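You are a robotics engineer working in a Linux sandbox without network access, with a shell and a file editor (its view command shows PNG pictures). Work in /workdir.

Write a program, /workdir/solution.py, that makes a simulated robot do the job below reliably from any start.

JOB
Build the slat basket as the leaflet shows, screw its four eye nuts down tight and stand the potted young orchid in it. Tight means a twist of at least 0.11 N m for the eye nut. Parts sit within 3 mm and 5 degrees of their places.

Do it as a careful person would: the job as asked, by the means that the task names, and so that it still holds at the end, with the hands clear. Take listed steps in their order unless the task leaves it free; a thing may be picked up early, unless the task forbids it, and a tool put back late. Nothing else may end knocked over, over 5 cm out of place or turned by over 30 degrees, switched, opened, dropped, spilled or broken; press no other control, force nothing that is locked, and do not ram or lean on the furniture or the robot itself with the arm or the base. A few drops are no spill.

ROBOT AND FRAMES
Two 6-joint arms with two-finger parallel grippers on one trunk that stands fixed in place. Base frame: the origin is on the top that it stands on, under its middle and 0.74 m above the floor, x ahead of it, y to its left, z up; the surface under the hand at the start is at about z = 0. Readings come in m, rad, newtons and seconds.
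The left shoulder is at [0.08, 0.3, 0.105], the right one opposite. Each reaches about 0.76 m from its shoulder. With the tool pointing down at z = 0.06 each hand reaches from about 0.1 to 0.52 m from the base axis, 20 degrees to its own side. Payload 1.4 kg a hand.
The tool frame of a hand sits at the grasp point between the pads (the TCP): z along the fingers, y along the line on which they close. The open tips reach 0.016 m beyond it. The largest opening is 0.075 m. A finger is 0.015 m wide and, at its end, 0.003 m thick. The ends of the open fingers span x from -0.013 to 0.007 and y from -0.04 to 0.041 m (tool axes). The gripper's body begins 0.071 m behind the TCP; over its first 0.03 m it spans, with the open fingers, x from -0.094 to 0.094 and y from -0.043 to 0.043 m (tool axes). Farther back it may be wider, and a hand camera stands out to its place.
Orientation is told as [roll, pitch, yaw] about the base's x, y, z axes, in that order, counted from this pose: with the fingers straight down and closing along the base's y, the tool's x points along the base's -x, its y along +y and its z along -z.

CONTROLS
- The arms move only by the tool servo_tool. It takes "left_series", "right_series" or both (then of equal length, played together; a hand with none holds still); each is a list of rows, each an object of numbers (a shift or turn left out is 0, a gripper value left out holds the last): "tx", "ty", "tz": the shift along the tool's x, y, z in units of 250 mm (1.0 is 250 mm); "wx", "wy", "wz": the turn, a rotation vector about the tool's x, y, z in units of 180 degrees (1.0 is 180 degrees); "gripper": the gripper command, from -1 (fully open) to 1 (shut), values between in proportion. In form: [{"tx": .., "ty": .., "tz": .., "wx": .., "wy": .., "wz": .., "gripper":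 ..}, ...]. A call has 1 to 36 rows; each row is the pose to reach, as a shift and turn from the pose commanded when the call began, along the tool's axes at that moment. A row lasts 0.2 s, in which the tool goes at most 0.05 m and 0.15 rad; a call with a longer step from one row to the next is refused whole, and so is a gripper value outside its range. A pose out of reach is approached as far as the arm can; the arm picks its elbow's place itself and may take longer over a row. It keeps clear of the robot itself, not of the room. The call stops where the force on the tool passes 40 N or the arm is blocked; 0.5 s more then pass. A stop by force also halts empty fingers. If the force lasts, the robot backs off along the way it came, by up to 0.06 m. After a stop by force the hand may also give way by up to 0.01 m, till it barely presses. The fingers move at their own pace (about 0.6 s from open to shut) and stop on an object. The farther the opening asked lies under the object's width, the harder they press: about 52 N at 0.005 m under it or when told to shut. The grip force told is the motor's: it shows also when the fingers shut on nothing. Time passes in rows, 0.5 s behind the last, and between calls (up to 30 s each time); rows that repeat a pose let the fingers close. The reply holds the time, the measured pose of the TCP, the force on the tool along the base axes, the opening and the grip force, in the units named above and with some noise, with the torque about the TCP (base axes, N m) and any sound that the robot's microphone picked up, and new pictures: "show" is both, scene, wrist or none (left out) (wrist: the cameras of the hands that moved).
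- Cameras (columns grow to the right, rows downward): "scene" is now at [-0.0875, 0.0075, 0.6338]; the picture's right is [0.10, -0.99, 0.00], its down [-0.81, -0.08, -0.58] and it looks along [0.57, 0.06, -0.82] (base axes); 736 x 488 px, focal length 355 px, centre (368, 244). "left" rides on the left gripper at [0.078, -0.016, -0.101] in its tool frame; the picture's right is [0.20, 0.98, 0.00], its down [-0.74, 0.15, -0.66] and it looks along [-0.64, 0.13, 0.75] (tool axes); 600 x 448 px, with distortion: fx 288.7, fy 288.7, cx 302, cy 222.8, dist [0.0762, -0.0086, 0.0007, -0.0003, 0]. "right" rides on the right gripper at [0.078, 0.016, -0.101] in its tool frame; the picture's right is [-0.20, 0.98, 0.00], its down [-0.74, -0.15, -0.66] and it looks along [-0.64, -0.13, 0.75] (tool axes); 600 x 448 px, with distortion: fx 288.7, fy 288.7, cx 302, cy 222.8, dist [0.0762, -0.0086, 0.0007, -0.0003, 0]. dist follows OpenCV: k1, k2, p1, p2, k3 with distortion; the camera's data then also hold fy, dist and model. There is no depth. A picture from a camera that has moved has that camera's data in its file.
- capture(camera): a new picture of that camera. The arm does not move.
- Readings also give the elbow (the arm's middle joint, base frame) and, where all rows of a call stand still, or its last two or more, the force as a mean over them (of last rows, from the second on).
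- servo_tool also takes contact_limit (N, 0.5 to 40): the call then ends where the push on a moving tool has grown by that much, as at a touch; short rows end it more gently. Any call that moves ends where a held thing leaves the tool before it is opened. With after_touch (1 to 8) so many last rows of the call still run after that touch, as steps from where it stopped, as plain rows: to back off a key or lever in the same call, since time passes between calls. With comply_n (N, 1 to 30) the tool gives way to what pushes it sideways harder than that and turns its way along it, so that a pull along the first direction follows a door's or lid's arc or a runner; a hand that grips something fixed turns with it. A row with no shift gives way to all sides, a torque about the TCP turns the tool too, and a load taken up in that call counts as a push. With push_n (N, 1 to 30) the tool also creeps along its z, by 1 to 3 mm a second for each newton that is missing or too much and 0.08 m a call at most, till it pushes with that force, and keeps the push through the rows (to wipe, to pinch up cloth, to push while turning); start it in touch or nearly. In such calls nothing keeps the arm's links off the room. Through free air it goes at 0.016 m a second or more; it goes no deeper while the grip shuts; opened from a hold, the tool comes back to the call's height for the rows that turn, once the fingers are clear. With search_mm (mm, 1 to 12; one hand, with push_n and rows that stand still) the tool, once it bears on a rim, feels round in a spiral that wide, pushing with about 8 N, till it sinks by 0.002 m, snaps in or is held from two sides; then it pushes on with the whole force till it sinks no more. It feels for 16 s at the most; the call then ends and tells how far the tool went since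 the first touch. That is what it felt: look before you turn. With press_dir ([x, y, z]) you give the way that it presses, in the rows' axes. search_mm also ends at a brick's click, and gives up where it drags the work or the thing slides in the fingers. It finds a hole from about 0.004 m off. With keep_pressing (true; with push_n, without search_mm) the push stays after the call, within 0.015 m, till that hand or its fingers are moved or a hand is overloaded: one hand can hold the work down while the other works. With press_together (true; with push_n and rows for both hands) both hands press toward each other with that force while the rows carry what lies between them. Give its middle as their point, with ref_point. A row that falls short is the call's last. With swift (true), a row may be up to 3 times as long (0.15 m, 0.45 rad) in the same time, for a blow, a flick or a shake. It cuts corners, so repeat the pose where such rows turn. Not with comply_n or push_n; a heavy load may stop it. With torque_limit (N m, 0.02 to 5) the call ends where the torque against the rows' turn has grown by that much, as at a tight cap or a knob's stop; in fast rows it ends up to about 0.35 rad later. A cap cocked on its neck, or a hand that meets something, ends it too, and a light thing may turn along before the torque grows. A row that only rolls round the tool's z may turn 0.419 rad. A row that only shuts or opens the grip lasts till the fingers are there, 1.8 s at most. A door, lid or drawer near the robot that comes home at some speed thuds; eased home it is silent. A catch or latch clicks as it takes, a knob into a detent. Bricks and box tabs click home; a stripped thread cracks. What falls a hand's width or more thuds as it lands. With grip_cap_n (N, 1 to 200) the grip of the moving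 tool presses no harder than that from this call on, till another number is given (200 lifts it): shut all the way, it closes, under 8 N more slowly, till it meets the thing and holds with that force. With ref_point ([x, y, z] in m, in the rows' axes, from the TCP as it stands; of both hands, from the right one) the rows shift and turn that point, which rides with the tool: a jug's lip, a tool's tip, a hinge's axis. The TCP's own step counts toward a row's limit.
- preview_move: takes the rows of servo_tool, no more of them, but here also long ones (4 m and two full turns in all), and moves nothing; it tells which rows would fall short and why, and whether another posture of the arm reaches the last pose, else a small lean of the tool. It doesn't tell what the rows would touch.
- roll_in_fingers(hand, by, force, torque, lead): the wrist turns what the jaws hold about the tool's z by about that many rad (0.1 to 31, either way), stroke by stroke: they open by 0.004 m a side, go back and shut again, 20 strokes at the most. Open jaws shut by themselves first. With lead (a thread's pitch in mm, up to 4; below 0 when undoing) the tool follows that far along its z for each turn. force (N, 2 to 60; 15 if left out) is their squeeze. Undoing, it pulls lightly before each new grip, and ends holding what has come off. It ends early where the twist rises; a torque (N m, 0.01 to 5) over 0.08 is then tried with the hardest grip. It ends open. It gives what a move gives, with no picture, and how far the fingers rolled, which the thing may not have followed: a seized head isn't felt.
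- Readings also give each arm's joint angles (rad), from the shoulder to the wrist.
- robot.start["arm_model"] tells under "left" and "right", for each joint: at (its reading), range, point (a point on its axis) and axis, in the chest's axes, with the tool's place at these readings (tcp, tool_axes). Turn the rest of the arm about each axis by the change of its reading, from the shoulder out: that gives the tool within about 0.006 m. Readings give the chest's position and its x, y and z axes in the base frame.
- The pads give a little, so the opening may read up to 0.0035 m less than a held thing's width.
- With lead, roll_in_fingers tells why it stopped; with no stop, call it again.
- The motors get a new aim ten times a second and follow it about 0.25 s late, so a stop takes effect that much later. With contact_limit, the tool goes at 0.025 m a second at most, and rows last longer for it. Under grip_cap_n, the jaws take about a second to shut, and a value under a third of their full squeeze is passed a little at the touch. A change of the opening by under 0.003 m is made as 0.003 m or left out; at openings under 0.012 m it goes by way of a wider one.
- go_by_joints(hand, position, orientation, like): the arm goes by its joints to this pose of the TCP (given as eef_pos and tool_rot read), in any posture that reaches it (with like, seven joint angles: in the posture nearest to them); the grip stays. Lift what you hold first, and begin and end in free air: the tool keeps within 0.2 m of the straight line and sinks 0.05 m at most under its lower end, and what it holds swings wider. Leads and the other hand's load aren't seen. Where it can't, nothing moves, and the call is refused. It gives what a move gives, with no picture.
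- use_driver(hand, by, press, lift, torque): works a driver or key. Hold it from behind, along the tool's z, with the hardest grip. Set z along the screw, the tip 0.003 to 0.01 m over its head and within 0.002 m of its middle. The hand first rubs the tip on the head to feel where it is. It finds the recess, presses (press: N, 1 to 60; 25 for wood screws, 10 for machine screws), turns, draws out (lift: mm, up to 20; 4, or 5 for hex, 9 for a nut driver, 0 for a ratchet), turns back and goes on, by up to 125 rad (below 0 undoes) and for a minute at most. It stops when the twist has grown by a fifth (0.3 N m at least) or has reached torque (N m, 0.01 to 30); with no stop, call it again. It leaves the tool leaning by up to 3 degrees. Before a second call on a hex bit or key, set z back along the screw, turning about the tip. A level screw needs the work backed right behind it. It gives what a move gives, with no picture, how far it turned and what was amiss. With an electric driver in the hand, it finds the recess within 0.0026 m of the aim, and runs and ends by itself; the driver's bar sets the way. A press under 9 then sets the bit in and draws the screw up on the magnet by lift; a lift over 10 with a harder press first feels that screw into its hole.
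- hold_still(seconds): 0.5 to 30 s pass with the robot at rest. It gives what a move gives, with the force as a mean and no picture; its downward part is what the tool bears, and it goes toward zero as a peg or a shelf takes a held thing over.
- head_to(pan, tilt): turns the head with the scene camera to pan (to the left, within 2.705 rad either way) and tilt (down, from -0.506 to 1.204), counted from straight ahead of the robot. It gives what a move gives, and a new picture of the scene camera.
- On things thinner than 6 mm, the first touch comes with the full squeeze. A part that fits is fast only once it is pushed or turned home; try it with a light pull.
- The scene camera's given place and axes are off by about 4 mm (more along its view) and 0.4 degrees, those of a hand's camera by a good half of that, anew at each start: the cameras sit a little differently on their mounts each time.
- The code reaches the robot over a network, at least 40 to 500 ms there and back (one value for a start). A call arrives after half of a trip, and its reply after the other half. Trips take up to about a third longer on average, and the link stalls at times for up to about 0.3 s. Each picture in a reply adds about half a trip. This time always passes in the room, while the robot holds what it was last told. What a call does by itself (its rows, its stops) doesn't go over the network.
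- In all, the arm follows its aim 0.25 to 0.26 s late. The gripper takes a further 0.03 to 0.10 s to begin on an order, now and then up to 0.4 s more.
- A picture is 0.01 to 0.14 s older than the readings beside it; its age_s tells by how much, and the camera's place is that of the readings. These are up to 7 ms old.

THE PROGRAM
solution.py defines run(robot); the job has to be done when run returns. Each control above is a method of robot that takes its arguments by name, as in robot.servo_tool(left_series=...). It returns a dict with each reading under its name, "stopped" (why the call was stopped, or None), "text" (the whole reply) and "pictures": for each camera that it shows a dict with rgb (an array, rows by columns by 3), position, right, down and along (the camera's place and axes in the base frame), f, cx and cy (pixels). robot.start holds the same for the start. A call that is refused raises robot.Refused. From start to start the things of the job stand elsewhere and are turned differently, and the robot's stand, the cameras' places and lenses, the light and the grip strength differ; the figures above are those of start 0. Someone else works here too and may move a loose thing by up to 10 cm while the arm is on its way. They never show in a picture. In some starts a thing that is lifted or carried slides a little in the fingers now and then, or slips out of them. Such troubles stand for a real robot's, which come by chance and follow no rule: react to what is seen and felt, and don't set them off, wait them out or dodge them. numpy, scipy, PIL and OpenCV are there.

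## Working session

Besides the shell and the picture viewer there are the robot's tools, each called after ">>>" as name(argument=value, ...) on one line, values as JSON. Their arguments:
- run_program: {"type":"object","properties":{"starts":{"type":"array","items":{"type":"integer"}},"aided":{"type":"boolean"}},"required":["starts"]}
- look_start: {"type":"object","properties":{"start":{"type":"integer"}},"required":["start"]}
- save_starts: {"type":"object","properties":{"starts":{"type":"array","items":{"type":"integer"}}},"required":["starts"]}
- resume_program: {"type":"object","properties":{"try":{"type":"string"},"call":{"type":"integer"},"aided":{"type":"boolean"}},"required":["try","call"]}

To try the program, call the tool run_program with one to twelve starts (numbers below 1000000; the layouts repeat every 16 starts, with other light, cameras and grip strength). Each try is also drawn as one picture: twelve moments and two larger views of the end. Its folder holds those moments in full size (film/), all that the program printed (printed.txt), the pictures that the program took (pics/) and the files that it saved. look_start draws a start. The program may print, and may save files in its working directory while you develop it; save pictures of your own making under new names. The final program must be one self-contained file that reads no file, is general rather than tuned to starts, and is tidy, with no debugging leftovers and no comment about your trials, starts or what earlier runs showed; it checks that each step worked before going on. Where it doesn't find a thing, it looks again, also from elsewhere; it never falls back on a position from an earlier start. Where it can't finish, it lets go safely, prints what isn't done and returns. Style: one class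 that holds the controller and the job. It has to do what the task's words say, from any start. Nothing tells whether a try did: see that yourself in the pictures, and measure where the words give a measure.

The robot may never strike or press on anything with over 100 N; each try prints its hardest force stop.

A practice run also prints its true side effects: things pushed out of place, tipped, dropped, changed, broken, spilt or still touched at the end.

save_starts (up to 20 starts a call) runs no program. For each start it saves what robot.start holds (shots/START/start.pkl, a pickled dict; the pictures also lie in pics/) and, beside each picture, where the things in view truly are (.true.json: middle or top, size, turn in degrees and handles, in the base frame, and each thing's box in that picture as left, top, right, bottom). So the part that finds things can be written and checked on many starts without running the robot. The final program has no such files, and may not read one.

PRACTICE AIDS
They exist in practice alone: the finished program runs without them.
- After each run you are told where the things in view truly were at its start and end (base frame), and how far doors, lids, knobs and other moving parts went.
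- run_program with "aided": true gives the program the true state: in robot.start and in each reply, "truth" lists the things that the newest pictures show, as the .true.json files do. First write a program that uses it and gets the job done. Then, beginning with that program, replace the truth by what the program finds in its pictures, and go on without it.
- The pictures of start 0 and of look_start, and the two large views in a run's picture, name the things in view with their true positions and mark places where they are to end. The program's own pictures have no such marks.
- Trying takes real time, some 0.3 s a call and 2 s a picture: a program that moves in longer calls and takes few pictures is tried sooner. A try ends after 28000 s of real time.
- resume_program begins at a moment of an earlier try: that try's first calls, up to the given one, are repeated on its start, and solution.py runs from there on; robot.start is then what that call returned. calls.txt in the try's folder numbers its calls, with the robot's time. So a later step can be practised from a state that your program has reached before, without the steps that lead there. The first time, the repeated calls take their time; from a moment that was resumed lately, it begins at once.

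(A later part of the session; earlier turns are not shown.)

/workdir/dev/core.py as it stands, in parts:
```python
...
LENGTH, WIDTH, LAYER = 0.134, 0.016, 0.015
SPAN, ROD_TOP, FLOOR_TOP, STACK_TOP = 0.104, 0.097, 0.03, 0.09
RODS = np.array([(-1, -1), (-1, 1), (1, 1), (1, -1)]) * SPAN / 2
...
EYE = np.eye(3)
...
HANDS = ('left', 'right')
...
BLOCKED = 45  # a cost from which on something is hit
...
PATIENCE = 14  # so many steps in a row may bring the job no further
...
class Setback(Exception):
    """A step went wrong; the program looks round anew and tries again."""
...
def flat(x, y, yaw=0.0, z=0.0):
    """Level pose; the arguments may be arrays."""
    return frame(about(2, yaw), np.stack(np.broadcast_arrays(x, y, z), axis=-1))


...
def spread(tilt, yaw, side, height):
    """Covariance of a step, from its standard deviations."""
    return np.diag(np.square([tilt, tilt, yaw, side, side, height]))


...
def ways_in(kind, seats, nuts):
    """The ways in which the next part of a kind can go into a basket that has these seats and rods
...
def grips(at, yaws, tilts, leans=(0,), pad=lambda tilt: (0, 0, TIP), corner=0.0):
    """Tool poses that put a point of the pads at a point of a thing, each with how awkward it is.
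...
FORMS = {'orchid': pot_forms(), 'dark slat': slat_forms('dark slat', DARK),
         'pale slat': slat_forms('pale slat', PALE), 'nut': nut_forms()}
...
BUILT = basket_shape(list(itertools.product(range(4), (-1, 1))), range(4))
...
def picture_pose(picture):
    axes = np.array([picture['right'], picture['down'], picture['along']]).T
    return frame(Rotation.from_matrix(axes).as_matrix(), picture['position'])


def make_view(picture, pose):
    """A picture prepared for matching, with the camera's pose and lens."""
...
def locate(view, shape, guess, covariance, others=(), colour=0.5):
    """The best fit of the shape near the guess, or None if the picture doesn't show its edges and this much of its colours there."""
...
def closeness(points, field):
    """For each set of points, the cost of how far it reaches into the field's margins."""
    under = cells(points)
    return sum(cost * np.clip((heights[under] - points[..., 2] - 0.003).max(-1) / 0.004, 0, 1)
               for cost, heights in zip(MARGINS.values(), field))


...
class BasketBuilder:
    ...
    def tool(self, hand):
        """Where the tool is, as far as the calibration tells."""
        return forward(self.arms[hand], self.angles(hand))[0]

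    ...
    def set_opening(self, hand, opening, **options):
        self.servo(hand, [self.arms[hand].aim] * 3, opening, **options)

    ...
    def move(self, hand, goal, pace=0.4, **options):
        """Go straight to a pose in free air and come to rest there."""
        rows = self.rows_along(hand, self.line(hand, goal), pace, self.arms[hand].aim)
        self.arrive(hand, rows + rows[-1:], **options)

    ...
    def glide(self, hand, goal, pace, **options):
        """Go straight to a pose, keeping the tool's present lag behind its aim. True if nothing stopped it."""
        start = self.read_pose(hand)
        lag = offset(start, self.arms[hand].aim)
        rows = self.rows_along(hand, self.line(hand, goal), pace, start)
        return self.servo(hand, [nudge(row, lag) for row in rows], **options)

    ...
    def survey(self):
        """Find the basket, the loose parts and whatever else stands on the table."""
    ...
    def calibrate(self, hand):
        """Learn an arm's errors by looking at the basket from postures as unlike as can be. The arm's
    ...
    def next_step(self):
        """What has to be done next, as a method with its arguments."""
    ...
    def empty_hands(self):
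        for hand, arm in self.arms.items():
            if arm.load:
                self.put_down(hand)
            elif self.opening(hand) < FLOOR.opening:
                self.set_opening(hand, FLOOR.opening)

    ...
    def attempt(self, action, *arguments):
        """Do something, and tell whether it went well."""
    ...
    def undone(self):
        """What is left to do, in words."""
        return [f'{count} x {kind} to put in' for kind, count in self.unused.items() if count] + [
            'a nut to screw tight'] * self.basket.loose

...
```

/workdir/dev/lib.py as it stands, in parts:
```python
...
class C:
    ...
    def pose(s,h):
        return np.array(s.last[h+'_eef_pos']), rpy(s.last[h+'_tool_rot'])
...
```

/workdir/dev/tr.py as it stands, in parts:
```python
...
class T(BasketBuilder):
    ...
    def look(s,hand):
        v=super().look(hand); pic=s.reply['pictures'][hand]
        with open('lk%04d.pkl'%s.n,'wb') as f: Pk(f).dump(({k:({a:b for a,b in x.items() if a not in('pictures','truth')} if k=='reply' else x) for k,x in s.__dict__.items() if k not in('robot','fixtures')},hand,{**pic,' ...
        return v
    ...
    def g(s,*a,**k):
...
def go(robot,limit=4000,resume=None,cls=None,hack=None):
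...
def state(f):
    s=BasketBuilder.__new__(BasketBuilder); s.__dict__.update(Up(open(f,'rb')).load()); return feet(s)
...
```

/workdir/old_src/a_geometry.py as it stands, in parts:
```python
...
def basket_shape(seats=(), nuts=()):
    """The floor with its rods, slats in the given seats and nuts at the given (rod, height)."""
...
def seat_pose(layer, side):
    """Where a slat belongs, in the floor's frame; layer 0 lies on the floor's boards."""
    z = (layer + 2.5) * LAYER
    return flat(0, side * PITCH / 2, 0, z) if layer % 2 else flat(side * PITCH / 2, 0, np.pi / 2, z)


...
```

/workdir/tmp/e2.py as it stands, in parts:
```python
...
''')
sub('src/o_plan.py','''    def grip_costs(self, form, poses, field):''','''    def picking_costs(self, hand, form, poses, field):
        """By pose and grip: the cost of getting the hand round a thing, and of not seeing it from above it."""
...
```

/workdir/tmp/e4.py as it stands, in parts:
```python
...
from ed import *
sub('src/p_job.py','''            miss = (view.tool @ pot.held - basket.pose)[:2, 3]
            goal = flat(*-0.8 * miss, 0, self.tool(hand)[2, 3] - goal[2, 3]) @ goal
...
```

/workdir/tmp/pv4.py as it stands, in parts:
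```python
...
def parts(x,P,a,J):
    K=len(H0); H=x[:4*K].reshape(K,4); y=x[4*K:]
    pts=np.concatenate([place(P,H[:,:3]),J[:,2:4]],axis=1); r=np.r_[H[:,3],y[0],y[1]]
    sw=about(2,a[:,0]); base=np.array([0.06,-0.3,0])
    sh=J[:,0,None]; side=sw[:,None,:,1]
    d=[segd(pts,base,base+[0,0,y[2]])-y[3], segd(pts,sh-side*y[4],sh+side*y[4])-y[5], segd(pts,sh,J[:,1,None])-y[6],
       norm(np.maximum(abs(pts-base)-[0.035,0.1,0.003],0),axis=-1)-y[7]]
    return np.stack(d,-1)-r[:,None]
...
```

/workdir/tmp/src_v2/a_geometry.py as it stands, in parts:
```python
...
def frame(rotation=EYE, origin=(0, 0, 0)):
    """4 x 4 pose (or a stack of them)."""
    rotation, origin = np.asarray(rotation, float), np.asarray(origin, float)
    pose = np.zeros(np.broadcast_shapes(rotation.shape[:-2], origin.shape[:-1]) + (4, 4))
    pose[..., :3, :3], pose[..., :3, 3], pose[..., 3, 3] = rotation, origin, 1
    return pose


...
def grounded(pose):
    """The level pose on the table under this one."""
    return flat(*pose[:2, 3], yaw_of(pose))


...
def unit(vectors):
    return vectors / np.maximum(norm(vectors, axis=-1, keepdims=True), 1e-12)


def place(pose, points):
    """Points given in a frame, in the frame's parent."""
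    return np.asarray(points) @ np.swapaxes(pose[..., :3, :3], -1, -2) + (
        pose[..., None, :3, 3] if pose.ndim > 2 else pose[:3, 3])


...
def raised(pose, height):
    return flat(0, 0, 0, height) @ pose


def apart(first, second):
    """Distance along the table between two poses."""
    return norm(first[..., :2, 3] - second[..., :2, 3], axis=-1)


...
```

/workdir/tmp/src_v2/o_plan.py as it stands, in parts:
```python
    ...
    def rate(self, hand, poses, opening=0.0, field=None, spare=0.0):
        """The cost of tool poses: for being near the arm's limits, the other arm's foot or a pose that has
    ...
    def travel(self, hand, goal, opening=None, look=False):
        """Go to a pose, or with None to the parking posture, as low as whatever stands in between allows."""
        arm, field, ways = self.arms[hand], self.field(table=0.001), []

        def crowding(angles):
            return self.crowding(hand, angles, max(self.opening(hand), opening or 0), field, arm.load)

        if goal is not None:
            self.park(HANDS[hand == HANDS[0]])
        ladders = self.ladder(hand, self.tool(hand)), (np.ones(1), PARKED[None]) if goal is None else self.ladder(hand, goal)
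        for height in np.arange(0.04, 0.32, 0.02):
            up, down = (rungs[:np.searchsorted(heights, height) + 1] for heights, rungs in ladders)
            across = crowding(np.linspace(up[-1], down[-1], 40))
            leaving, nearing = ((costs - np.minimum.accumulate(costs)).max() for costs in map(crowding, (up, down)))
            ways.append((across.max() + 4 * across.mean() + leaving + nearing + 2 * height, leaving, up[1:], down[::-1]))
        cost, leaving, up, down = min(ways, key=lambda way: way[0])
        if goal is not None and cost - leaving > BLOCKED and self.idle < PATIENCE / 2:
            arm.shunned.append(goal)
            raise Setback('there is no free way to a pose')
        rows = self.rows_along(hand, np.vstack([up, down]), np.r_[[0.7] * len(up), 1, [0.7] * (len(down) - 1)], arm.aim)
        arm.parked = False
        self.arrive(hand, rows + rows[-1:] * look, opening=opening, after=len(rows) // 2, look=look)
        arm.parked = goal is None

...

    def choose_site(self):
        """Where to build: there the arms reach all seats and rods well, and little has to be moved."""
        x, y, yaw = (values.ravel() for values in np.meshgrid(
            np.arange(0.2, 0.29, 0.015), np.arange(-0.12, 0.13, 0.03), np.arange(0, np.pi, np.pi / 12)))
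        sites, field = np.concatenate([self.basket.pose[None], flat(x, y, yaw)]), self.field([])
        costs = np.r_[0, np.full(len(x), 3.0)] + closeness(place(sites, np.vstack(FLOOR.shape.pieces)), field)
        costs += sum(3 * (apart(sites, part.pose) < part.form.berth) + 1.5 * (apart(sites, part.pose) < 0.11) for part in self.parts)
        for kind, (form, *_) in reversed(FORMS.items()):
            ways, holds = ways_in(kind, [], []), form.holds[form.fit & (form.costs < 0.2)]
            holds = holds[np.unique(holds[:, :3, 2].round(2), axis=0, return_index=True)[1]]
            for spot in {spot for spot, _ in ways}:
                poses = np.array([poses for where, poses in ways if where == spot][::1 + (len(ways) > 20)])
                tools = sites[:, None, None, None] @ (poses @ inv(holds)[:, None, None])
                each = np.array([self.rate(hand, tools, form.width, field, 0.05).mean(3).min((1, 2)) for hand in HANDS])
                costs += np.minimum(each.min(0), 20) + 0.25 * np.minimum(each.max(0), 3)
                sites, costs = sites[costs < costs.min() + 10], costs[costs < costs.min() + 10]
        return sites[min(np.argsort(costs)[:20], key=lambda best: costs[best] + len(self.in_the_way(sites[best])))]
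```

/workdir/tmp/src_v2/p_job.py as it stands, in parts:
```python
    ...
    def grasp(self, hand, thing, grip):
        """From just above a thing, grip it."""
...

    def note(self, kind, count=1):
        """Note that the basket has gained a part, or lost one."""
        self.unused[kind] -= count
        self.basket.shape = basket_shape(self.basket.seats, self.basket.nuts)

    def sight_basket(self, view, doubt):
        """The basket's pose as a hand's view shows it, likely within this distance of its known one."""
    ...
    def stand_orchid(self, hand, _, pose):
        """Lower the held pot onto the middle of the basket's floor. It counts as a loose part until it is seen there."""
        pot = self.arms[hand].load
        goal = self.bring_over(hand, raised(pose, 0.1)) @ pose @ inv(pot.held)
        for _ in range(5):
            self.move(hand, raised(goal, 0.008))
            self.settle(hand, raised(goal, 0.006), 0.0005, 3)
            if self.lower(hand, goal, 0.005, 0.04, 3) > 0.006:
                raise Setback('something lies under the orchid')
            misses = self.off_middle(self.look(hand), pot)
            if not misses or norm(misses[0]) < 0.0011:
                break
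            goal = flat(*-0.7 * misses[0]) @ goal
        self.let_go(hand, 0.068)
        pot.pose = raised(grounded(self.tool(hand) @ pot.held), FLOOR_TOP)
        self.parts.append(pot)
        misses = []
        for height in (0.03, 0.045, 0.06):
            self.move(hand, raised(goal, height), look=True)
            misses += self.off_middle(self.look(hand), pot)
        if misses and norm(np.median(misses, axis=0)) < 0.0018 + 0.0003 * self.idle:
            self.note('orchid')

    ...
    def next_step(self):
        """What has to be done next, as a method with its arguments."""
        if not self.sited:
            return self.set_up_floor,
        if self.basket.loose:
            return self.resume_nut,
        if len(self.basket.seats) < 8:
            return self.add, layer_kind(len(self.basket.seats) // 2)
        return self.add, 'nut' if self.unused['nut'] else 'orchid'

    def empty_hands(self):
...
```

View /workdir/tmp/m.png

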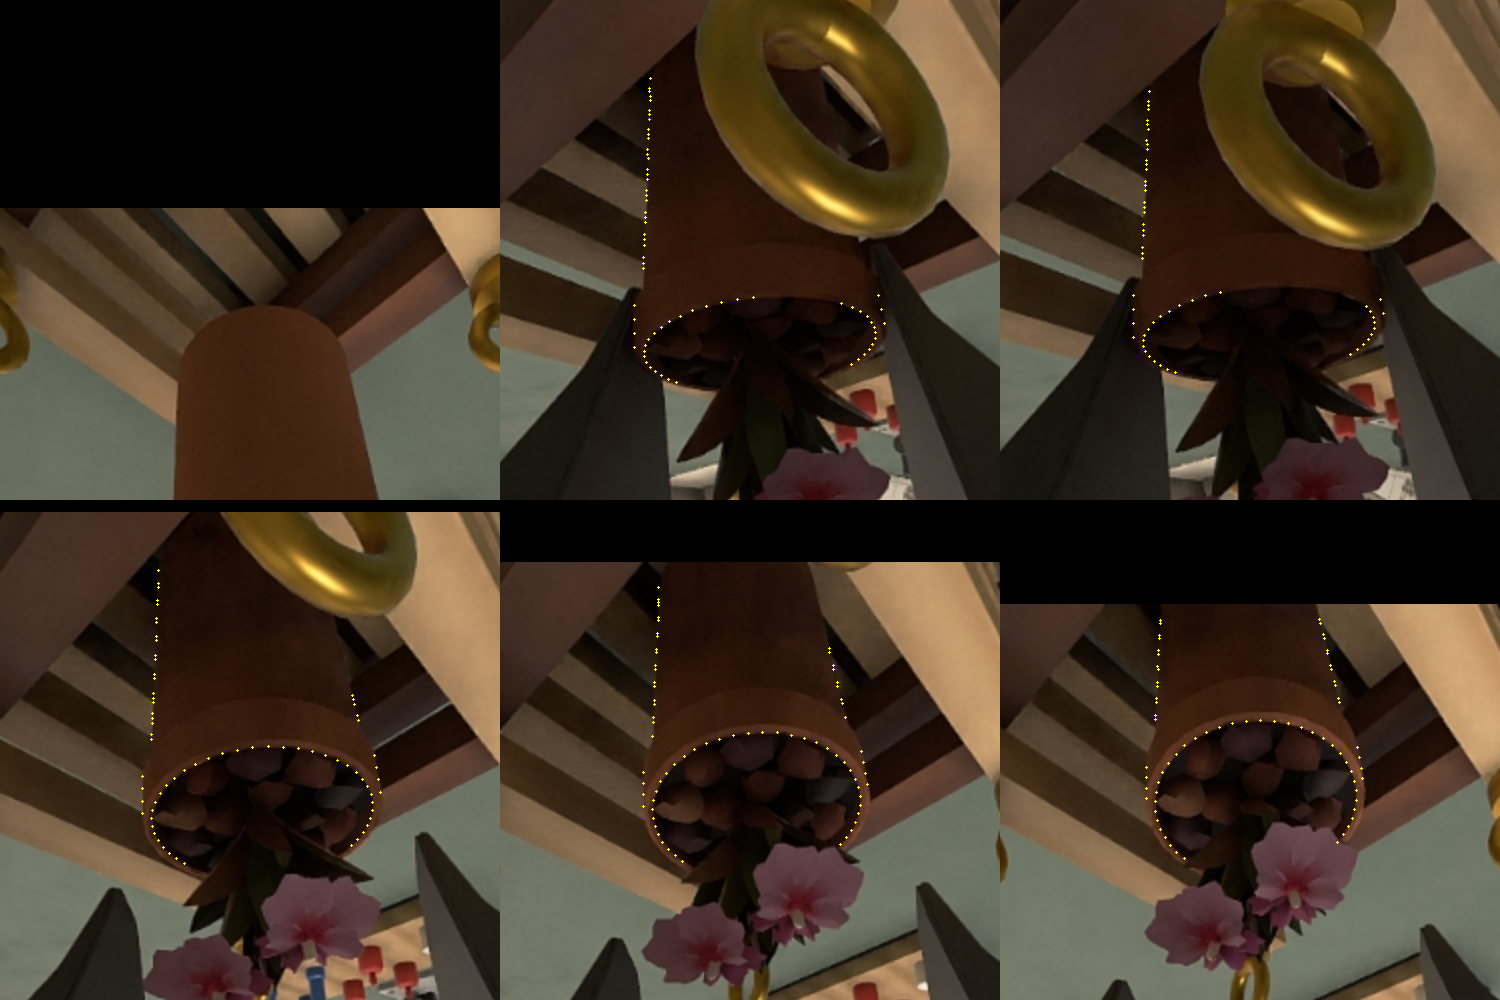

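View /workdir/tmp/m2.png

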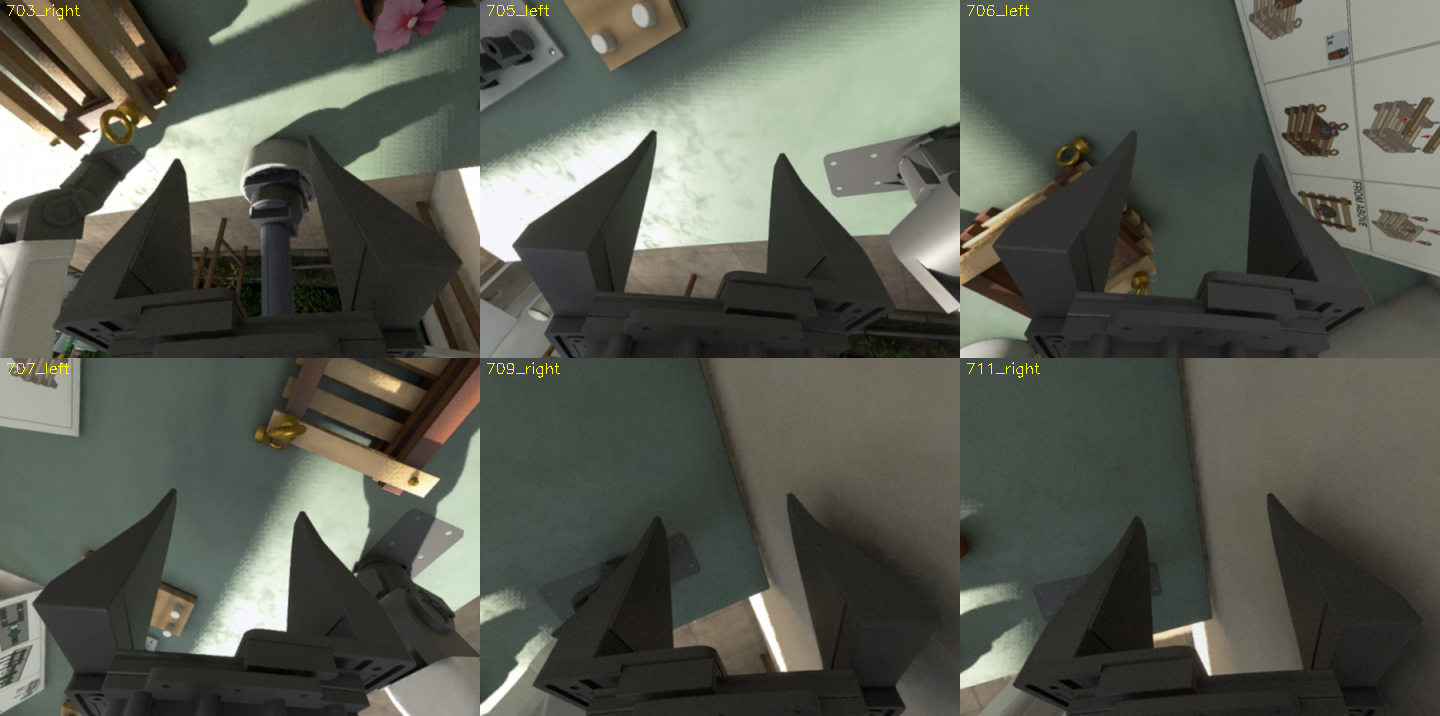

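```bash
cd /workdir; cat > tmp/pc.py <<'E'
import sys,json,glob; sys.path.insert(0,'dev')
import core as C, numpy as np, cv2
from PIL import Image
from numpy.linalg import inv
def load(f):
    d=json.load(open(f[:-4]+'.json')); d['rgb']=np.array(Image.open(f).convert('RGB')); return d
R={'114':((.2162,-.0187,89),(-2.2,-2.3)),'113':((.2186,.0733,90),(-1.6,1.7)),'115':((.2262,.0088,67),(-.2,-.8)),'116':((.2326,-.0834,-103),(.4,-.6)),'117':((.2247,-.0108,-93),(.3,-.2))}
for s in sys.argv[1:]:
    (x,y,a),tr=R[s]; out=''
    for f in sorted(glob.glob(f'runs/052_start{s}/pics/*t.png'))[-4:]:
        p=load(f); v=C.make_view(p,C.picture_pose(p)); pot=C.FORMS['orchid'][0].shape
        b=C.locate(v,C.BUILT,C.flat(x,y,np.radians(a)),C.spread(0.05,0.05,0.012,0.008))
        if not b: out+=' none'; continue
        b=C.locate(v,C.BUILT,b.pose,C.spread(0.02,0.02,0.004,0.004),[(pot,b.pose@C.flat(0,0,0,C.FLOOR_TOP))])
        due=b.pose@C.flat(0,0,0,C.FLOOR_TOP)
        fit=C.locate(v,pot,due,C.spread(0.004,0.001,0.003,0.0005),[(C.BUILT,b.pose)])
        out+=' e%.2f %s'%(b.edges,fit and ((fit.pose-due)[:2,3]*1000).round(1))
    print(s,'true',tr,'cam',(v.pose[:3,3]-b.pose[:3,3]).round(2),out)
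E
(timeout 100 python3 tmp/pc.py 113 114 115 & timeout 100 python3 tmp/pc.py 116 117; wait); python3 - <<'E'
import json,numpy as np,sys
for n in ('702','703','709','711'):
    d=json.load(open(f'/workdir/runs/052_start112/pics/{n}_right.json')); print(n,np.round(d['position'],3),np.round(d['along'],2),np.round(d['down'],2))
E
grep -n "def solid" -A22 src/a_geometry.py | head -40; grep -n "def flat\|def frame\|def apart\|def about\|def raised\|def place" -A6 src/a_geometry.py | head -60; sed -n 85,125p dev/tr.py
```

```text
116 true (0.4, -0.6) cam [-0.09 -0.08  0.21]  e0.73 [ 1.6 -0.1] none e0.81 [ 0.  -0.7] e0.84 [-0.  -0.6]
117 true (0.3, -0.2) cam [-0.08 -0.1   0.21]  e0.64 [0.9 0.6] e0.66 [ 0.1 -0. ] none e0.71 [0.3 0.1]
113 true (-1.6, 1.7) cam [-0.07  0.1   0.21]  e0.69 [ 0.2 -0.2] e0.77 [-1.5  0.8] e0.82 [-1.3  0.7] e0.82 [-1.4  0.9]
114 true (-2.2, -2.3) cam [-0.07 -0.08  0.22]  e0.67 [-0.7 -1.2] e0.77 [-1.3 -1.7] e0.80 [-1.4 -1.5] e0.79 [-1.5 -1.5]
115 true (-0.2, -0.8) cam [-0.08 -0.08  0.24]  e0.71 [ 0.6 -0.5] e0.79 [ 0.5 -0.7] e0.82 [ 0.5 -0.7] e0.82 [ 0.3 -0.8]
702 [ 0.252 -0.073  0.274] [-0.31  0.49 -0.82] [-0.6   0.56  0.56]
703 [ 0.228 -0.083  0.246] [-0.64  0.4  -0.66] [-0.66  0.16  0.74]
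709 [ 0.207 -0.431  0.296] [-0.44 -0.01 -0.9 ] [-0.83  0.38  0.4 ]
711 [ 0.25  -0.412  0.407] [-0.3  -0.16 -0.94] [-0.94  0.19  0.27]
167:def solid(boxes=(), drums=(), hoops=(), circles=()):
168-    """A shape of boxes (middle, half size, colour), upright drums (x, y, bottom, top, radius, colour)
169-    and hoops in the x-z plane (height, radius, wire radius, colour). Level circles (x, y, z, radius,
170-    facing up or down, with a wall or painted) mark its round edges."""
171-    shape = SimpleNamespace(boxes=[(np.array(c, float), np.array(h, float), k) for c, h, k in boxes],
172-                            drums=list(drums), beads=[], pieces=[])
173-    edges, wires = [np.zeros((0, 12))], [np.zeros((0, 7))]
174-    for middle, half, _ in shape.boxes:
175-        steps = [np.linspace(-size, size, 2 + int(size / 0.015)) for size in half]
176-        shape.pieces.append(middle + list(itertools.product(*steps)))
177-        for a in range(3):
178-            b, c = (a + 1) % 3, (a + 2) % 3
179-            along = np.linspace(-1, 1, max(3, round(half[a] / 0.003))) * (half[a] - 0.003)
180-            for first, second in itertools.product((EYE[b], -EYE[b]), (EYE[c], -EYE[c])):
181-                points = middle + (first + second) * half + along[:, None] * EYE[a]
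182-                edges.append(np.c_[points, np.tile(np.r_[EYE[a], first, second], (len(along), 1))])
183-    for x, y, z, radius, face, wall in circles:
184-        ring = about(2, np.linspace(0, 2 * np.pi, 12 + int(radius / 0.0006), endpoint=False))
185-        edges.append(np.c_[[x, y, z] + radius * ring[:, :, 0], ring[:, :, 1],
186-                           np.tile(face * UP, (len(ring), 1)), ring[:, :, 0] * wall])
187-    octagon = about(2, np.arange(8) * np.pi / 4)[:, :, 0]
188-    for x, y, low, high, radius, colour in drums:
189-        shape.pieces.append(np.vstack([[x, y, z] + radius * octagon for z in (low, high)]))
12:def about(axis, angle):
13-    """Rotation about the x, y or z axis (0, 1, 2); the angle may be an array."""
14-    angle = np.asarray(angle, float)
15-    i, j = (axis + 1) % 3, (axis + 2) % 3
16-    matrix = np.zeros(angle.shape + (3, 3))
17-    matrix[..., axis, axis] = 1
18-    matrix[..., i, i] = matrix[..., j, j] = np.cos(angle)
--
24:def frame(rotation=EYE, origin=(0, 0, 0)):
25-    """4 x 4 pose (or a stack of them)."""
26-    rotation, origin = np.asarray(rotation, float), np.asarray(origin, float)
27-    pose = np.zeros(np.broadcast_shapes(rotation.shape[:-2], origin.shape[:-1]) + (4, 4))
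28-    pose[..., :3, :3], pose[..., :3, 3], pose[..., 3, 3] = rotation, origin, 1
29-    return pose
30-
--
32:def flat(x, y, yaw=0.0, z=0.0):
33-    """Level pose; the arguments may be arrays."""
34-    return frame(about(2, yaw), np.stack(np.broadcast_arrays(x, y, z), axis=-1))
35-
36-
37-def grounded(pose):
38-    """The level pose on the table under this one."""
--
54:def place(pose, points):
55-    """Points given in a frame, in the frame's parent."""
56-    return np.asarray(points) @ np.swapaxes(pose[..., :3, :3], -1, -2) + (
57-        pose[..., None, :3, 3] if pose.ndim > 2 else pose[:3, 3])
58-
59-
60-def nudge(pose, step):
--
71:def raised(pose, height):
72-    return flat(0, 0, 0, height) @ pose
73-
74-
75:def apart(first, second):
76-    """Distance along the table between two poses."""
77-    return norm(first[..., :2, 3] - second[..., :2, 3], axis=-1)
78-
79-
80-def spread(tilt, yaw, side, height):
81-    """Covariance of a step, from its standard deviations."""
                if not isinstance(e,Setback): traceback.print_exc(file=sys.stdout)
            raise
        finally: s.depth-=1
        if r is not None: s.p('<',name,br(r),'cpu %.1f'%(time.process_time()-t0))
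        return r
    setattr(T,name,g)
STEP=('resume_nut','set_up_floor','add','survey','put_down')
for name in STEP+('calibrate','search','take','grasp','lay','choose_site','choose_grip','choose_way','choose_spot','compare','onto_rods','thread_slat','screw','stand_orchid','lower','park','gauge','inspect','find_basket'):
    if hasattr(BasketBuilder,name): traced(name)
def go(robot,limit=4000,resume=None,cls=None,hack=None):
    watchdog(limit); real=sys.stdout; quiet(); t0=time.time(); cls=cls or T
    if resume:
        s=cls.__new__(cls); s.__dict__.update(Up(open('/workdir/runs/'+resume,'rb')).load()); s.robot=robot; s.reply={**s.reply,**robot.start,'pictures':{}}; s.notes=()
        s.basket.__dict__.setdefault('loose',False); s.__dict__.setdefault('dismissed',[]); feet(s)
    else: s=cls(robot)
    if hack: hack(s)
    try: s.build()
    except BaseException: traceback.print_exc(file=sys.stdout); s.notes+=(traceback.format_exc()[-300:],)
    sys.stdout=real; print('calls',s.n,'sim %.0f real %.0f'%(s.reply['time_s'],time.time()-t0),'left',s.unused); print('\n'.join(s.notes[:14]))
def feet(s):
    for a in s.arms.values(): a.foot=a.base-a.shift
    return s
def state(f):
    s=BasketBuilder.__new__(BasketBuilder); s.__dict__.update(Up(open(f,'rb')).load()); return feet(s)
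def view_at(run,n,later=False):
    """State at the step that holds call n (arm errors from the next dump), and that call's view."""
    import glob
    d=glob.glob('/workdir/runs/%s*'%run)[0]; L=readlog(d+'/log.pkl'); S=sorted(glob.glob(d+'/st*.pkl')); at=[int(f[-8:-4]) for f in S]
    k=max(i for i,a in enumerate(at) if a<n); s=state(S[k]); nx=state(S[min(k+1,len(S)-1)])
    for h in HANDS:
        s.arms[h]=nx.arms[h]; s.arms[h].__dict__.setdefault('shift',np.zeros(3)); s.arms[h].__dict__.setdefault('shunned',[]); s.arms[h].load=None
    P=[f for f in sorted(glob.glob(d+'/pics/*.png'),key=lambda f:int(os.path.basename(f).split('_')[0])) if not os.path.basename(f).startswith('000')]
    C=[e for e in L if e[1] in('head_to','capture') or e[2].get('show')=='wrist']
    i=[e[0] for e in C].index(n); cam=P[i].split('_')[-1][:-4]; pic=load(P[i]); s.reply={**C[i][3],'pictures':{cam:pic}}
    if cam=='scene':
        v=make_view(pic,picture_pose(pic)); s.hide_robot(v)
    else: v=s.look(cam)
    return s,v

def look_at(run,n):
    """State just before the look at call n, and that view."""
```

```bash
cd /workdir; python3 - <<'E'
def sub(p,a,b):
    s=open(p).read(); assert s.count(a)==1,(p,a,s.count(a)); open(p,'w').write(s.replace(a,b))
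sub('src/o_plan.py',"cost - leaving > BLOCKED and self.idle < PATIENCE / 2:","cost - leaving > BLOCKED:")
sub('src/o_plan.py','''    def choose_site(self):''','''    def hemmed_in(self, kind):
        """The parts of a kind that lie by the basket's walls and could not be got, if no others are known."""
        def by_walls(part):
            return LENGTH / 2 - WIDTH / 2 < squarely_apart(self.basket.pose, part.pose) < 0.11

        known, dismissed = ([part for part in parts if part.form.kind == kind] for parts in (self.parts, self.dismissed))
        failed = known * (self.idle > 4) + dismissed * (self.idle > 0)
        return list(filter(by_walls, failed)) if all(map(by_walls, known)) else []

    def choose_shift(self, part):
        """A shift of the basket that frees a part by its walls and keeps the part's place within reach; and
        the hand, the top slat's seat and the grip to drag it by."""
        basket, kind, slat = self.basket.pose, part.form.kind, FORMS['pale slat'][0]
        others = [other for other in self.parts if other is not part]
        x, y = np.mgrid[-5:6, -5:6].reshape(2, -1) * 0.02
        early, late = (squarely_apart(flat(share * x, share * y) @ basket, part.pose) for share in (0.1, 1))
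        shifts = flat(x, y)[(early > squarely_apart(basket, part.pose) + 0.001) & (late > 0.125)]
        field, ways = self.field(others), np.array([poses for _, poses in ways_in(kind, [], self.basket.nuts)])
        tools = (shifts @ basket)[:, None, None] @ ways @ inv(FORMS[kind][0].holds[0])
        costs = np.min([self.rate(hand, tools, 0.03, field).mean(2).min(1) for hand in HANDS], axis=0)
        costs += 15 * apart(shifts, np.eye(4)) + sum(
            closeness(place(frame(EYE, share * shifts[:, :3, 3]) @ basket, np.vstack(BUILT.pieces)), field) for share in (0.5, 1))
        shift, seats = shifts[costs.argmin()], np.array([seat_pose(3, side) for side in (-1, 1)])
        nuts = [(FORMS['nut'][0].shape, basket @ flat(*rod, yaw, STACK_TOP)) for rod in RODS for yaw in np.arange(4) * np.pi / 4]
        tools, crowded = basket @ seats[:, None] @ slat.grips, self.field(others, extra=nuts)
        gripping = slat.costs + np.array([self.rate(hand, tools, slat.opening, crowded) + self.rate(hand, raised(tools, 0.03))
                                          + self.rate(hand, shift @ tools, slat.opening, field) for hand in HANDS])
        if not max(costs.min(), gripping.min()) < BLOCKED:
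            raise Setback('the basket cannot be moved aside')
        side, seat, grip = np.unravel_index(gripping.argmin(), gripping.shape)
        return shift, HANDS[side], seats[seat], grip

    def choose_site(self):''')
sub('src/a_geometry.py','''def spread(tilt''','''def squarely_apart(first, second):
    """The larger of the distances between two poses along the first one's x and y."""
    return abs((inv(first) @ second)[..., :2, 3]).max(-1)


def spread(tilt''')
sub('src/p_job.py','''    def note(self, kind, count=1):''','''    def shift_basket(self, part):
        """Drag the basket by a top slat away from a part that lies too close to it."""
        self.dismissed = []
        shift, hand, seat, grip = self.choose_shift(part)
        form = FORMS['pale slat'][0]
        self.calibrate(hand)
        self.travel(hand, raised(self.basket.pose @ seat @ form.grips[grip], 0.03), form.opening, look=True)
        slat = SimpleNamespace(form=form, shape=form.shape, pose=self.sight_basket(self.look(hand), 0.006) @ seat)
        self.grasp(hand, slat, grip)
        self.arms[hand].load = None
        self.glide(hand, shift @ self.tool(hand), 0.1)
        self.basket.pose = grounded(self.tool(hand) @ slat.held @ inv(seat))
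        self.set_opening(hand, form.opening)
        self.survey()

    def note(self, kind, count=1):''')
sub('src/p_job.py','''        return self.add, 'nut' if self.unused['nut'] else 'orchid'
''','''        kind = 'nut' if self.unused['nut'] else 'orchid'
        hemmed = self.hemmed_in(kind)
        return (self.shift_basket, hemmed[0]) if hemmed and self.idle % 3 == 2 else (self.add, kind)
''')
sub('src/o_plan.py',"known * (self.idle > 4) + dismissed * (self.idle > 0)","dismissed + known * (self.idle > 4)")
sub('src/p_job.py','''        for _ in range(5):
            self.move(hand, raised(goal, 0.008))''','''        settling = 0.0012 * unit(goal[:2, 0])  # as the fingers open, the pot settles toward the camera's side
        for _ in range(5):
            self.move(hand, raised(goal, 0.008))''')
sub('src/p_job.py','''            if not misses or norm(misses[0]) < 0.0011:
                break
            goal = flat(*-0.7 * misses[0]) @ goal''','''            if not misses or norm(misses[0] + settling) < 0.0009:
                break
            goal = flat(*-0.7 * (misses[0] + settling)) @ goal''')
sub('src/p_job.py',"< 0.0018 + 0.0003 * self.idle:","< 0.0013 + 0.00015 * self.idle:")
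E
grep -n "def unit" -A3 src/a_geometry.py; python3 dev/build.py; cat > tmp/sh.py <<'E'
import sys,time; sys.path.insert(0,'dev')
from tr import *
s=state('runs/051_start96/st0000.pkl') if 0 else state(sorted(__import__('glob').glob('runs/051_start96/st*.pkl'))[-1])
import itertools
s.sited=True; s.parts=[p for p in s.parts if p.form.kind=='orchid']; s.basket.seats=list(itertools.product(range(4),(-1,1))); s.basket.nuts=[0,2,3]; s.basket.shape=basket_shape(s.basket.seats,s.basket.nuts)
s.parts[0].pose=flat(0.33,-0.25)
for b in (flat(.22,.124,0.05),flat(.225,0,1.57),flat(.23,-.08,1.3)):
  s.basket.pose=b
  for loc in ((.06,.076),(.078,0),(-.078,0.02),(0,-.08)):
    p=SimpleNamespace(form=FORMS['nut'][2],shape=FORMS['nut'][2].shape,pose=b@flat(*loc,1)@FORMS['nut'][2].rest); s.dismissed=[p]; s.idle=2; t=time.time()
    try: sh,h,seat,g=s.choose_shift(s.hemmed_in('nut')[0]); print(b[:2,3],p.pose[:2,3].round(2),sh[:2,3],h,seat[1,3],g,FORMS['pale slat'][0].grips[g][:3,2].round(2),'%.1f'%(time.time()-t))
    except Setback as e: print(loc,e)
E
timeout 100 python3 tmp/sh.py
```

```text
50:def unit(vectors):
51-    return vectors / np.maximum(norm(vectors, axis=-1, keepdims=True), 1e-12)
52-
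53-
[0.22  0.124] [0.27 0.19] [ 0.   -0.08] left 0.052 35 [ 0.5   0.   -0.87] 0.1
[0.22  0.124] [0.29 0.11] [-0.06 -0.02] left 0.052 10 [ 0.34  0.   -0.94] 0.1
[0.22  0.124] [0.13 0.12] [0.04 0.  ] left 0.052 35 [ 0.5   0.   -0.87] 0.1
[0.22  0.124] [0.22 0.03] [0.02 0.04] left -0.052 35 [ 0.5   0.   -0.87] 0.1
[0.225 0.   ] [0.16 0.05] [ 0.02 -0.08] left 0.052 50 [-0.5   0.   -0.87] 0.1
[0.225 0.   ] [0.24 0.07] [ 0.   -0.06] left 0.052 50 [-0.5   0.   -0.87] 0.1
[0.225 0.   ] [ 0.22 -0.09] [0.02 0.04] right 0.052 35 [ 0.5   0.   -0.87] 0.2
[0.225 0.   ] [ 0.32 -0.01] [-0.04 -0.04] left 0.052 50 [-0.5   0.   -0.87] 0.2
[ 0.23 -0.08] [ 0.18 -0.02] [0.08 0.  ] right 0.052 35 [ 0.5   0.   -0.87] 0.1
[ 0.23 -0.08] [ 0.26 -0.02] [ 0.   -0.06] left 0.052 55 [-0.67  0.   -0.74] 0.1
[ 0.23 -0.08] [ 0.2  -0.16] [0.   0.04] right 0.052 35 [ 0.5   0.   -0.87] 0.1
[ 0.23 -0.08] [ 0.32 -0.11] [-0.04 -0.02] left 0.052 55 [-0.67  0.   -0.74] 0.1
```

```bash
cd /workdir; sed -i 's/& (late > 0.125)\]/\& (late > 0.14)]/' src/o_plan.py; python3 dev/build.py; grep -n "def true_near" -A12 dev/tr.py; grep -n "def watchdog" -A8 dev/*.py | head -12; cat > solution.py <<'E'
import sys; sys.path.insert(0,'/workdir/dev')
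def run(robot):
    from tr import T, go, FORMS, Setback, HANDS, np, flat, SimpleNamespace, apart, PATIENCE
    class X(T):
        tr={}
        def call(s,control,**a):
            r=super().call(control,**a)
            for e in r.get('truth') or []: s.tr[e['name']]=e
            return r
        def mid(s,name):
            e=next(v for k,v in s.tr.items() if name in k); return np.array(e['middle'])*1000, e
        def until(s,done):
            well=True
            while not done() and s.idle<PATIENCE:
                before=s.sited,s.undone()
                well=(well or s.attempt(s.empty_hands) and s.attempt(s.survey)) and s.attempt(*s.next_step())
                s.idle=s.idle+1 if before==(s.sited,s.undone()) else 0
        def say(s,t): s.notes=(*s.notes,'%d s: %s'%(s.reply['time_s'],t))
        def build(s):
            s.survey(); k=int(abs(s.basket.pose[0,3])*1e5); rng=np.random.default_rng(k)
            s.until(lambda:len(s.basket.seats)==8)
            if s.reply['time_s']<480: s.until(lambda:len(s.basket.nuts)==1 and not s.basket.loose)
            s.survey()
            for _ in range(2):
                f=FORMS['nut'][2]; p=SimpleNamespace(form=f,shape=f.shape,pose=s.basket.pose@flat(0,0,rng.integers(4)*np.pi/2)@flat(0.078,rng.uniform(-.05,.05))@f.rest)
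                a,e=s.mid('floor'); b=s.basket.pose; ok=s.attempt(s.shift_basket,p); c,g=s.mid('floor')
                s.say('shift %s nuts %d true %s thought %s turn %s'%(ok,len(s.basket.nuts),(c-a).round(1),((s.basket.pose-b)[:2,3]*1000).round(1),[round(v-e[k],1) for k,v in g.items() if 'turn' in k]))
                if not ok: s.empty_hands(); s.survey()
            s.unused['nut']=0
            for _ in range(3):
                s.until(lambda:not s.unused['orchid']); s.say('pot %s'%(s.mid('orchid')[0]-s.mid('floor')[0]).round(1)); s.note('orchid',-1)
        def off_middle(s,v,p):
            r=super().off_middle(v,p); s.p('OFF',np.round(np.array(r)*1000,1),'true',(s.mid('orchid')[0]-s.mid('floor')[0]).round(1),'cam',v.tool[:2,0].round(1),'held',bool(s.arms[v.hand].load)); return r
    go(robot,1020,cls=X)
E
python3 -c "
import json,glob
f=glob.glob('shots/*/pics/*scene.true.json')[0]; d=json.load(open(f)); print(str(d)[:400])"
```

```text
46:    def true_near(s,kind,pose):
47-        if not s.truth: return ''
48-        key={'nut':'eye nut'}.get(kind,kind); c=place(pose,[0,0,0.0183 if kind=='nut' else 0])
49-        T_=[t for t in s.truth if key in t['name']]
50-        if not T_: return ''
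51-        t=min(T_,key=lambda t:norm(c[:2]-t['centre'][:2]))
52-        return 'TRUE d(%.1f,%.1f) z%.1f yaw%.0f tilt%.0f'%(*(1000*(c[:2]-t['centre'][:2])),1000*t['centre'][2],t['yaw'],t['tilt'])
53-    def sight(s,view,thing,*a,**k):
54-        fit=super().sight(view,thing,*a,**k); P=fit.pose if fit else thing.pose
55-        s.p('sight',thing.form.kind,br(fit),'moved',(offset(thing.pose,P)[3:]*1000).round(1),s.true_near(thing.form.kind,P))
56-        load=s.arms[view.hand].load
57-        s.shot(view,[(thing.shape,P)]+([(load.shape,view.tool@load.held)] if load else []),thing.form.kind.split()[-1]+' '+show(fit)); return fit
58-    def sight_load(s,view):
dev/exp.py:3:def watchdog(sec):
dev/exp.py-4-    import threading, os, signal
dev/exp.py-5-    def boom(*a): raise TimeoutError('watchdog')
dev/exp.py-6-    try: signal.signal(signal.SIGALRM,boom); signal.alarm(int(sec))
dev/exp.py-7-    except Exception as e: print('no alarm',e)
dev/exp.py-8-    def kill():
dev/exp.py-9-        time.sleep(sec+20); print('watchdog kill'); sys.stdout.flush(); os._exit(3)
dev/exp.py-10-    threading.Thread(target=kill,daemon=True).start()
dev/exp.py-11-def down(x,y,z,yaw=0,tilt=0): return frame(about(2,yaw)@about(1,-tilt)@DOWN,(x,y,z))
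--
dev/lib.py:75:def watchdog(sec):
dev/lib.py-76-    import threading, os, sys, signal
{'time_s': 0.0, 'things': [{'name': 'slat basket floor', 'centre': [0.431, 0.081, 0.049], 'size': [0.134, 0.134, 0.097], 'yaw': -138.0, 'tilt': 0, 'foot_top_z': [0.0, 0.097], 'box': [290, 145, 363, 224]}, {'name': 'dark slat', 'centre': [0.334, 0.272, 0.008], 'size': [0.134, 0.016, 0.015], 'yaw': 38.0, 'tilt': 0, 'foot_top_z': [0.0, 0.015], 'box': [227, 207, 262, 250]}, {'name': 'dark slat', 'cent
```

```bash
cd /workdir; sed -i "s/e\['middle'\]/e['centre']/; s/if 'turn' in k\]/if k in ('yaw','tilt')]/" solution.py; sed -n 20,45p dev/tr.py | cut -c1-200; cp solution.py tmp/x_shift.py
```

```text
        if hasattr(a,'rgb'): return 'view'
        return getattr(a,'kind','ns')
    if isinstance(a,(tuple,list)): return '['+' '.join(map(br,a))[:400]+']'
    if isinstance(a,(float,np.floating)): return '%.4f'%a
    if isinstance(a,np.ndarray): return str(a.round(4).ravel()[:6])
    if callable(a): return 'fn'
    return str(a)
class T(BasketBuilder):
    n=0; idle=0; depth=0; truth=None; notes=()
    def p(s,*a): print('%4d %6.1f'%(s.n,s.reply['time_s']),' '*s.depth+' '.join(map(str,a)))
    def call(s,control,**kw):
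        r=super().call(control,**kw); s.n+=1
        if r.get('truth'): s.truth=r['truth']
        slim={k:v for k,v in r.items() if k not in('pictures','text','arm_model')}
        with open('log.pkl','ab') as f: pickle.dump((s.n,control,{k:v for k,v in kw.items() if 'series' not in k},slim),f)
        h=next((h for h in HANDS if h+'_series' in kw),None)
        if control=='preview_move':
            if 'every row' not in r['text']: s.p('preview',h,r['text'][:60],r['text'][r['text'].find('(row'):][:90])
        elif h:
            std=('time_s','left_','right_','chest','head pan')
            ex=[l[:160] for l in r['text'].split('\n') if l and not l.startswith(std) and 'joints allow' not in l and 'picture' not in l and 'stops so far' not in l]
            rows=kw[h+'_series']
            s.p('.',h[0].upper(),len(rows),{k:v for k,v in kw.items() if 'series' not in k and k!='show'} or '',ps(s.tool(h)),'F',r[h+'_force'],'Tz',r[h+'_wrist_torque'][2],'w',r[h+'_grip_width'],ex o
        return r
    def shot(s,view,items,text):
        cv2.imwrite('v%04d_%s.jpg'%(s.n,text.split()[0]),draw(view,items,scale=1.5,text='%d %s'%(s.n,text)),[1,85])
```

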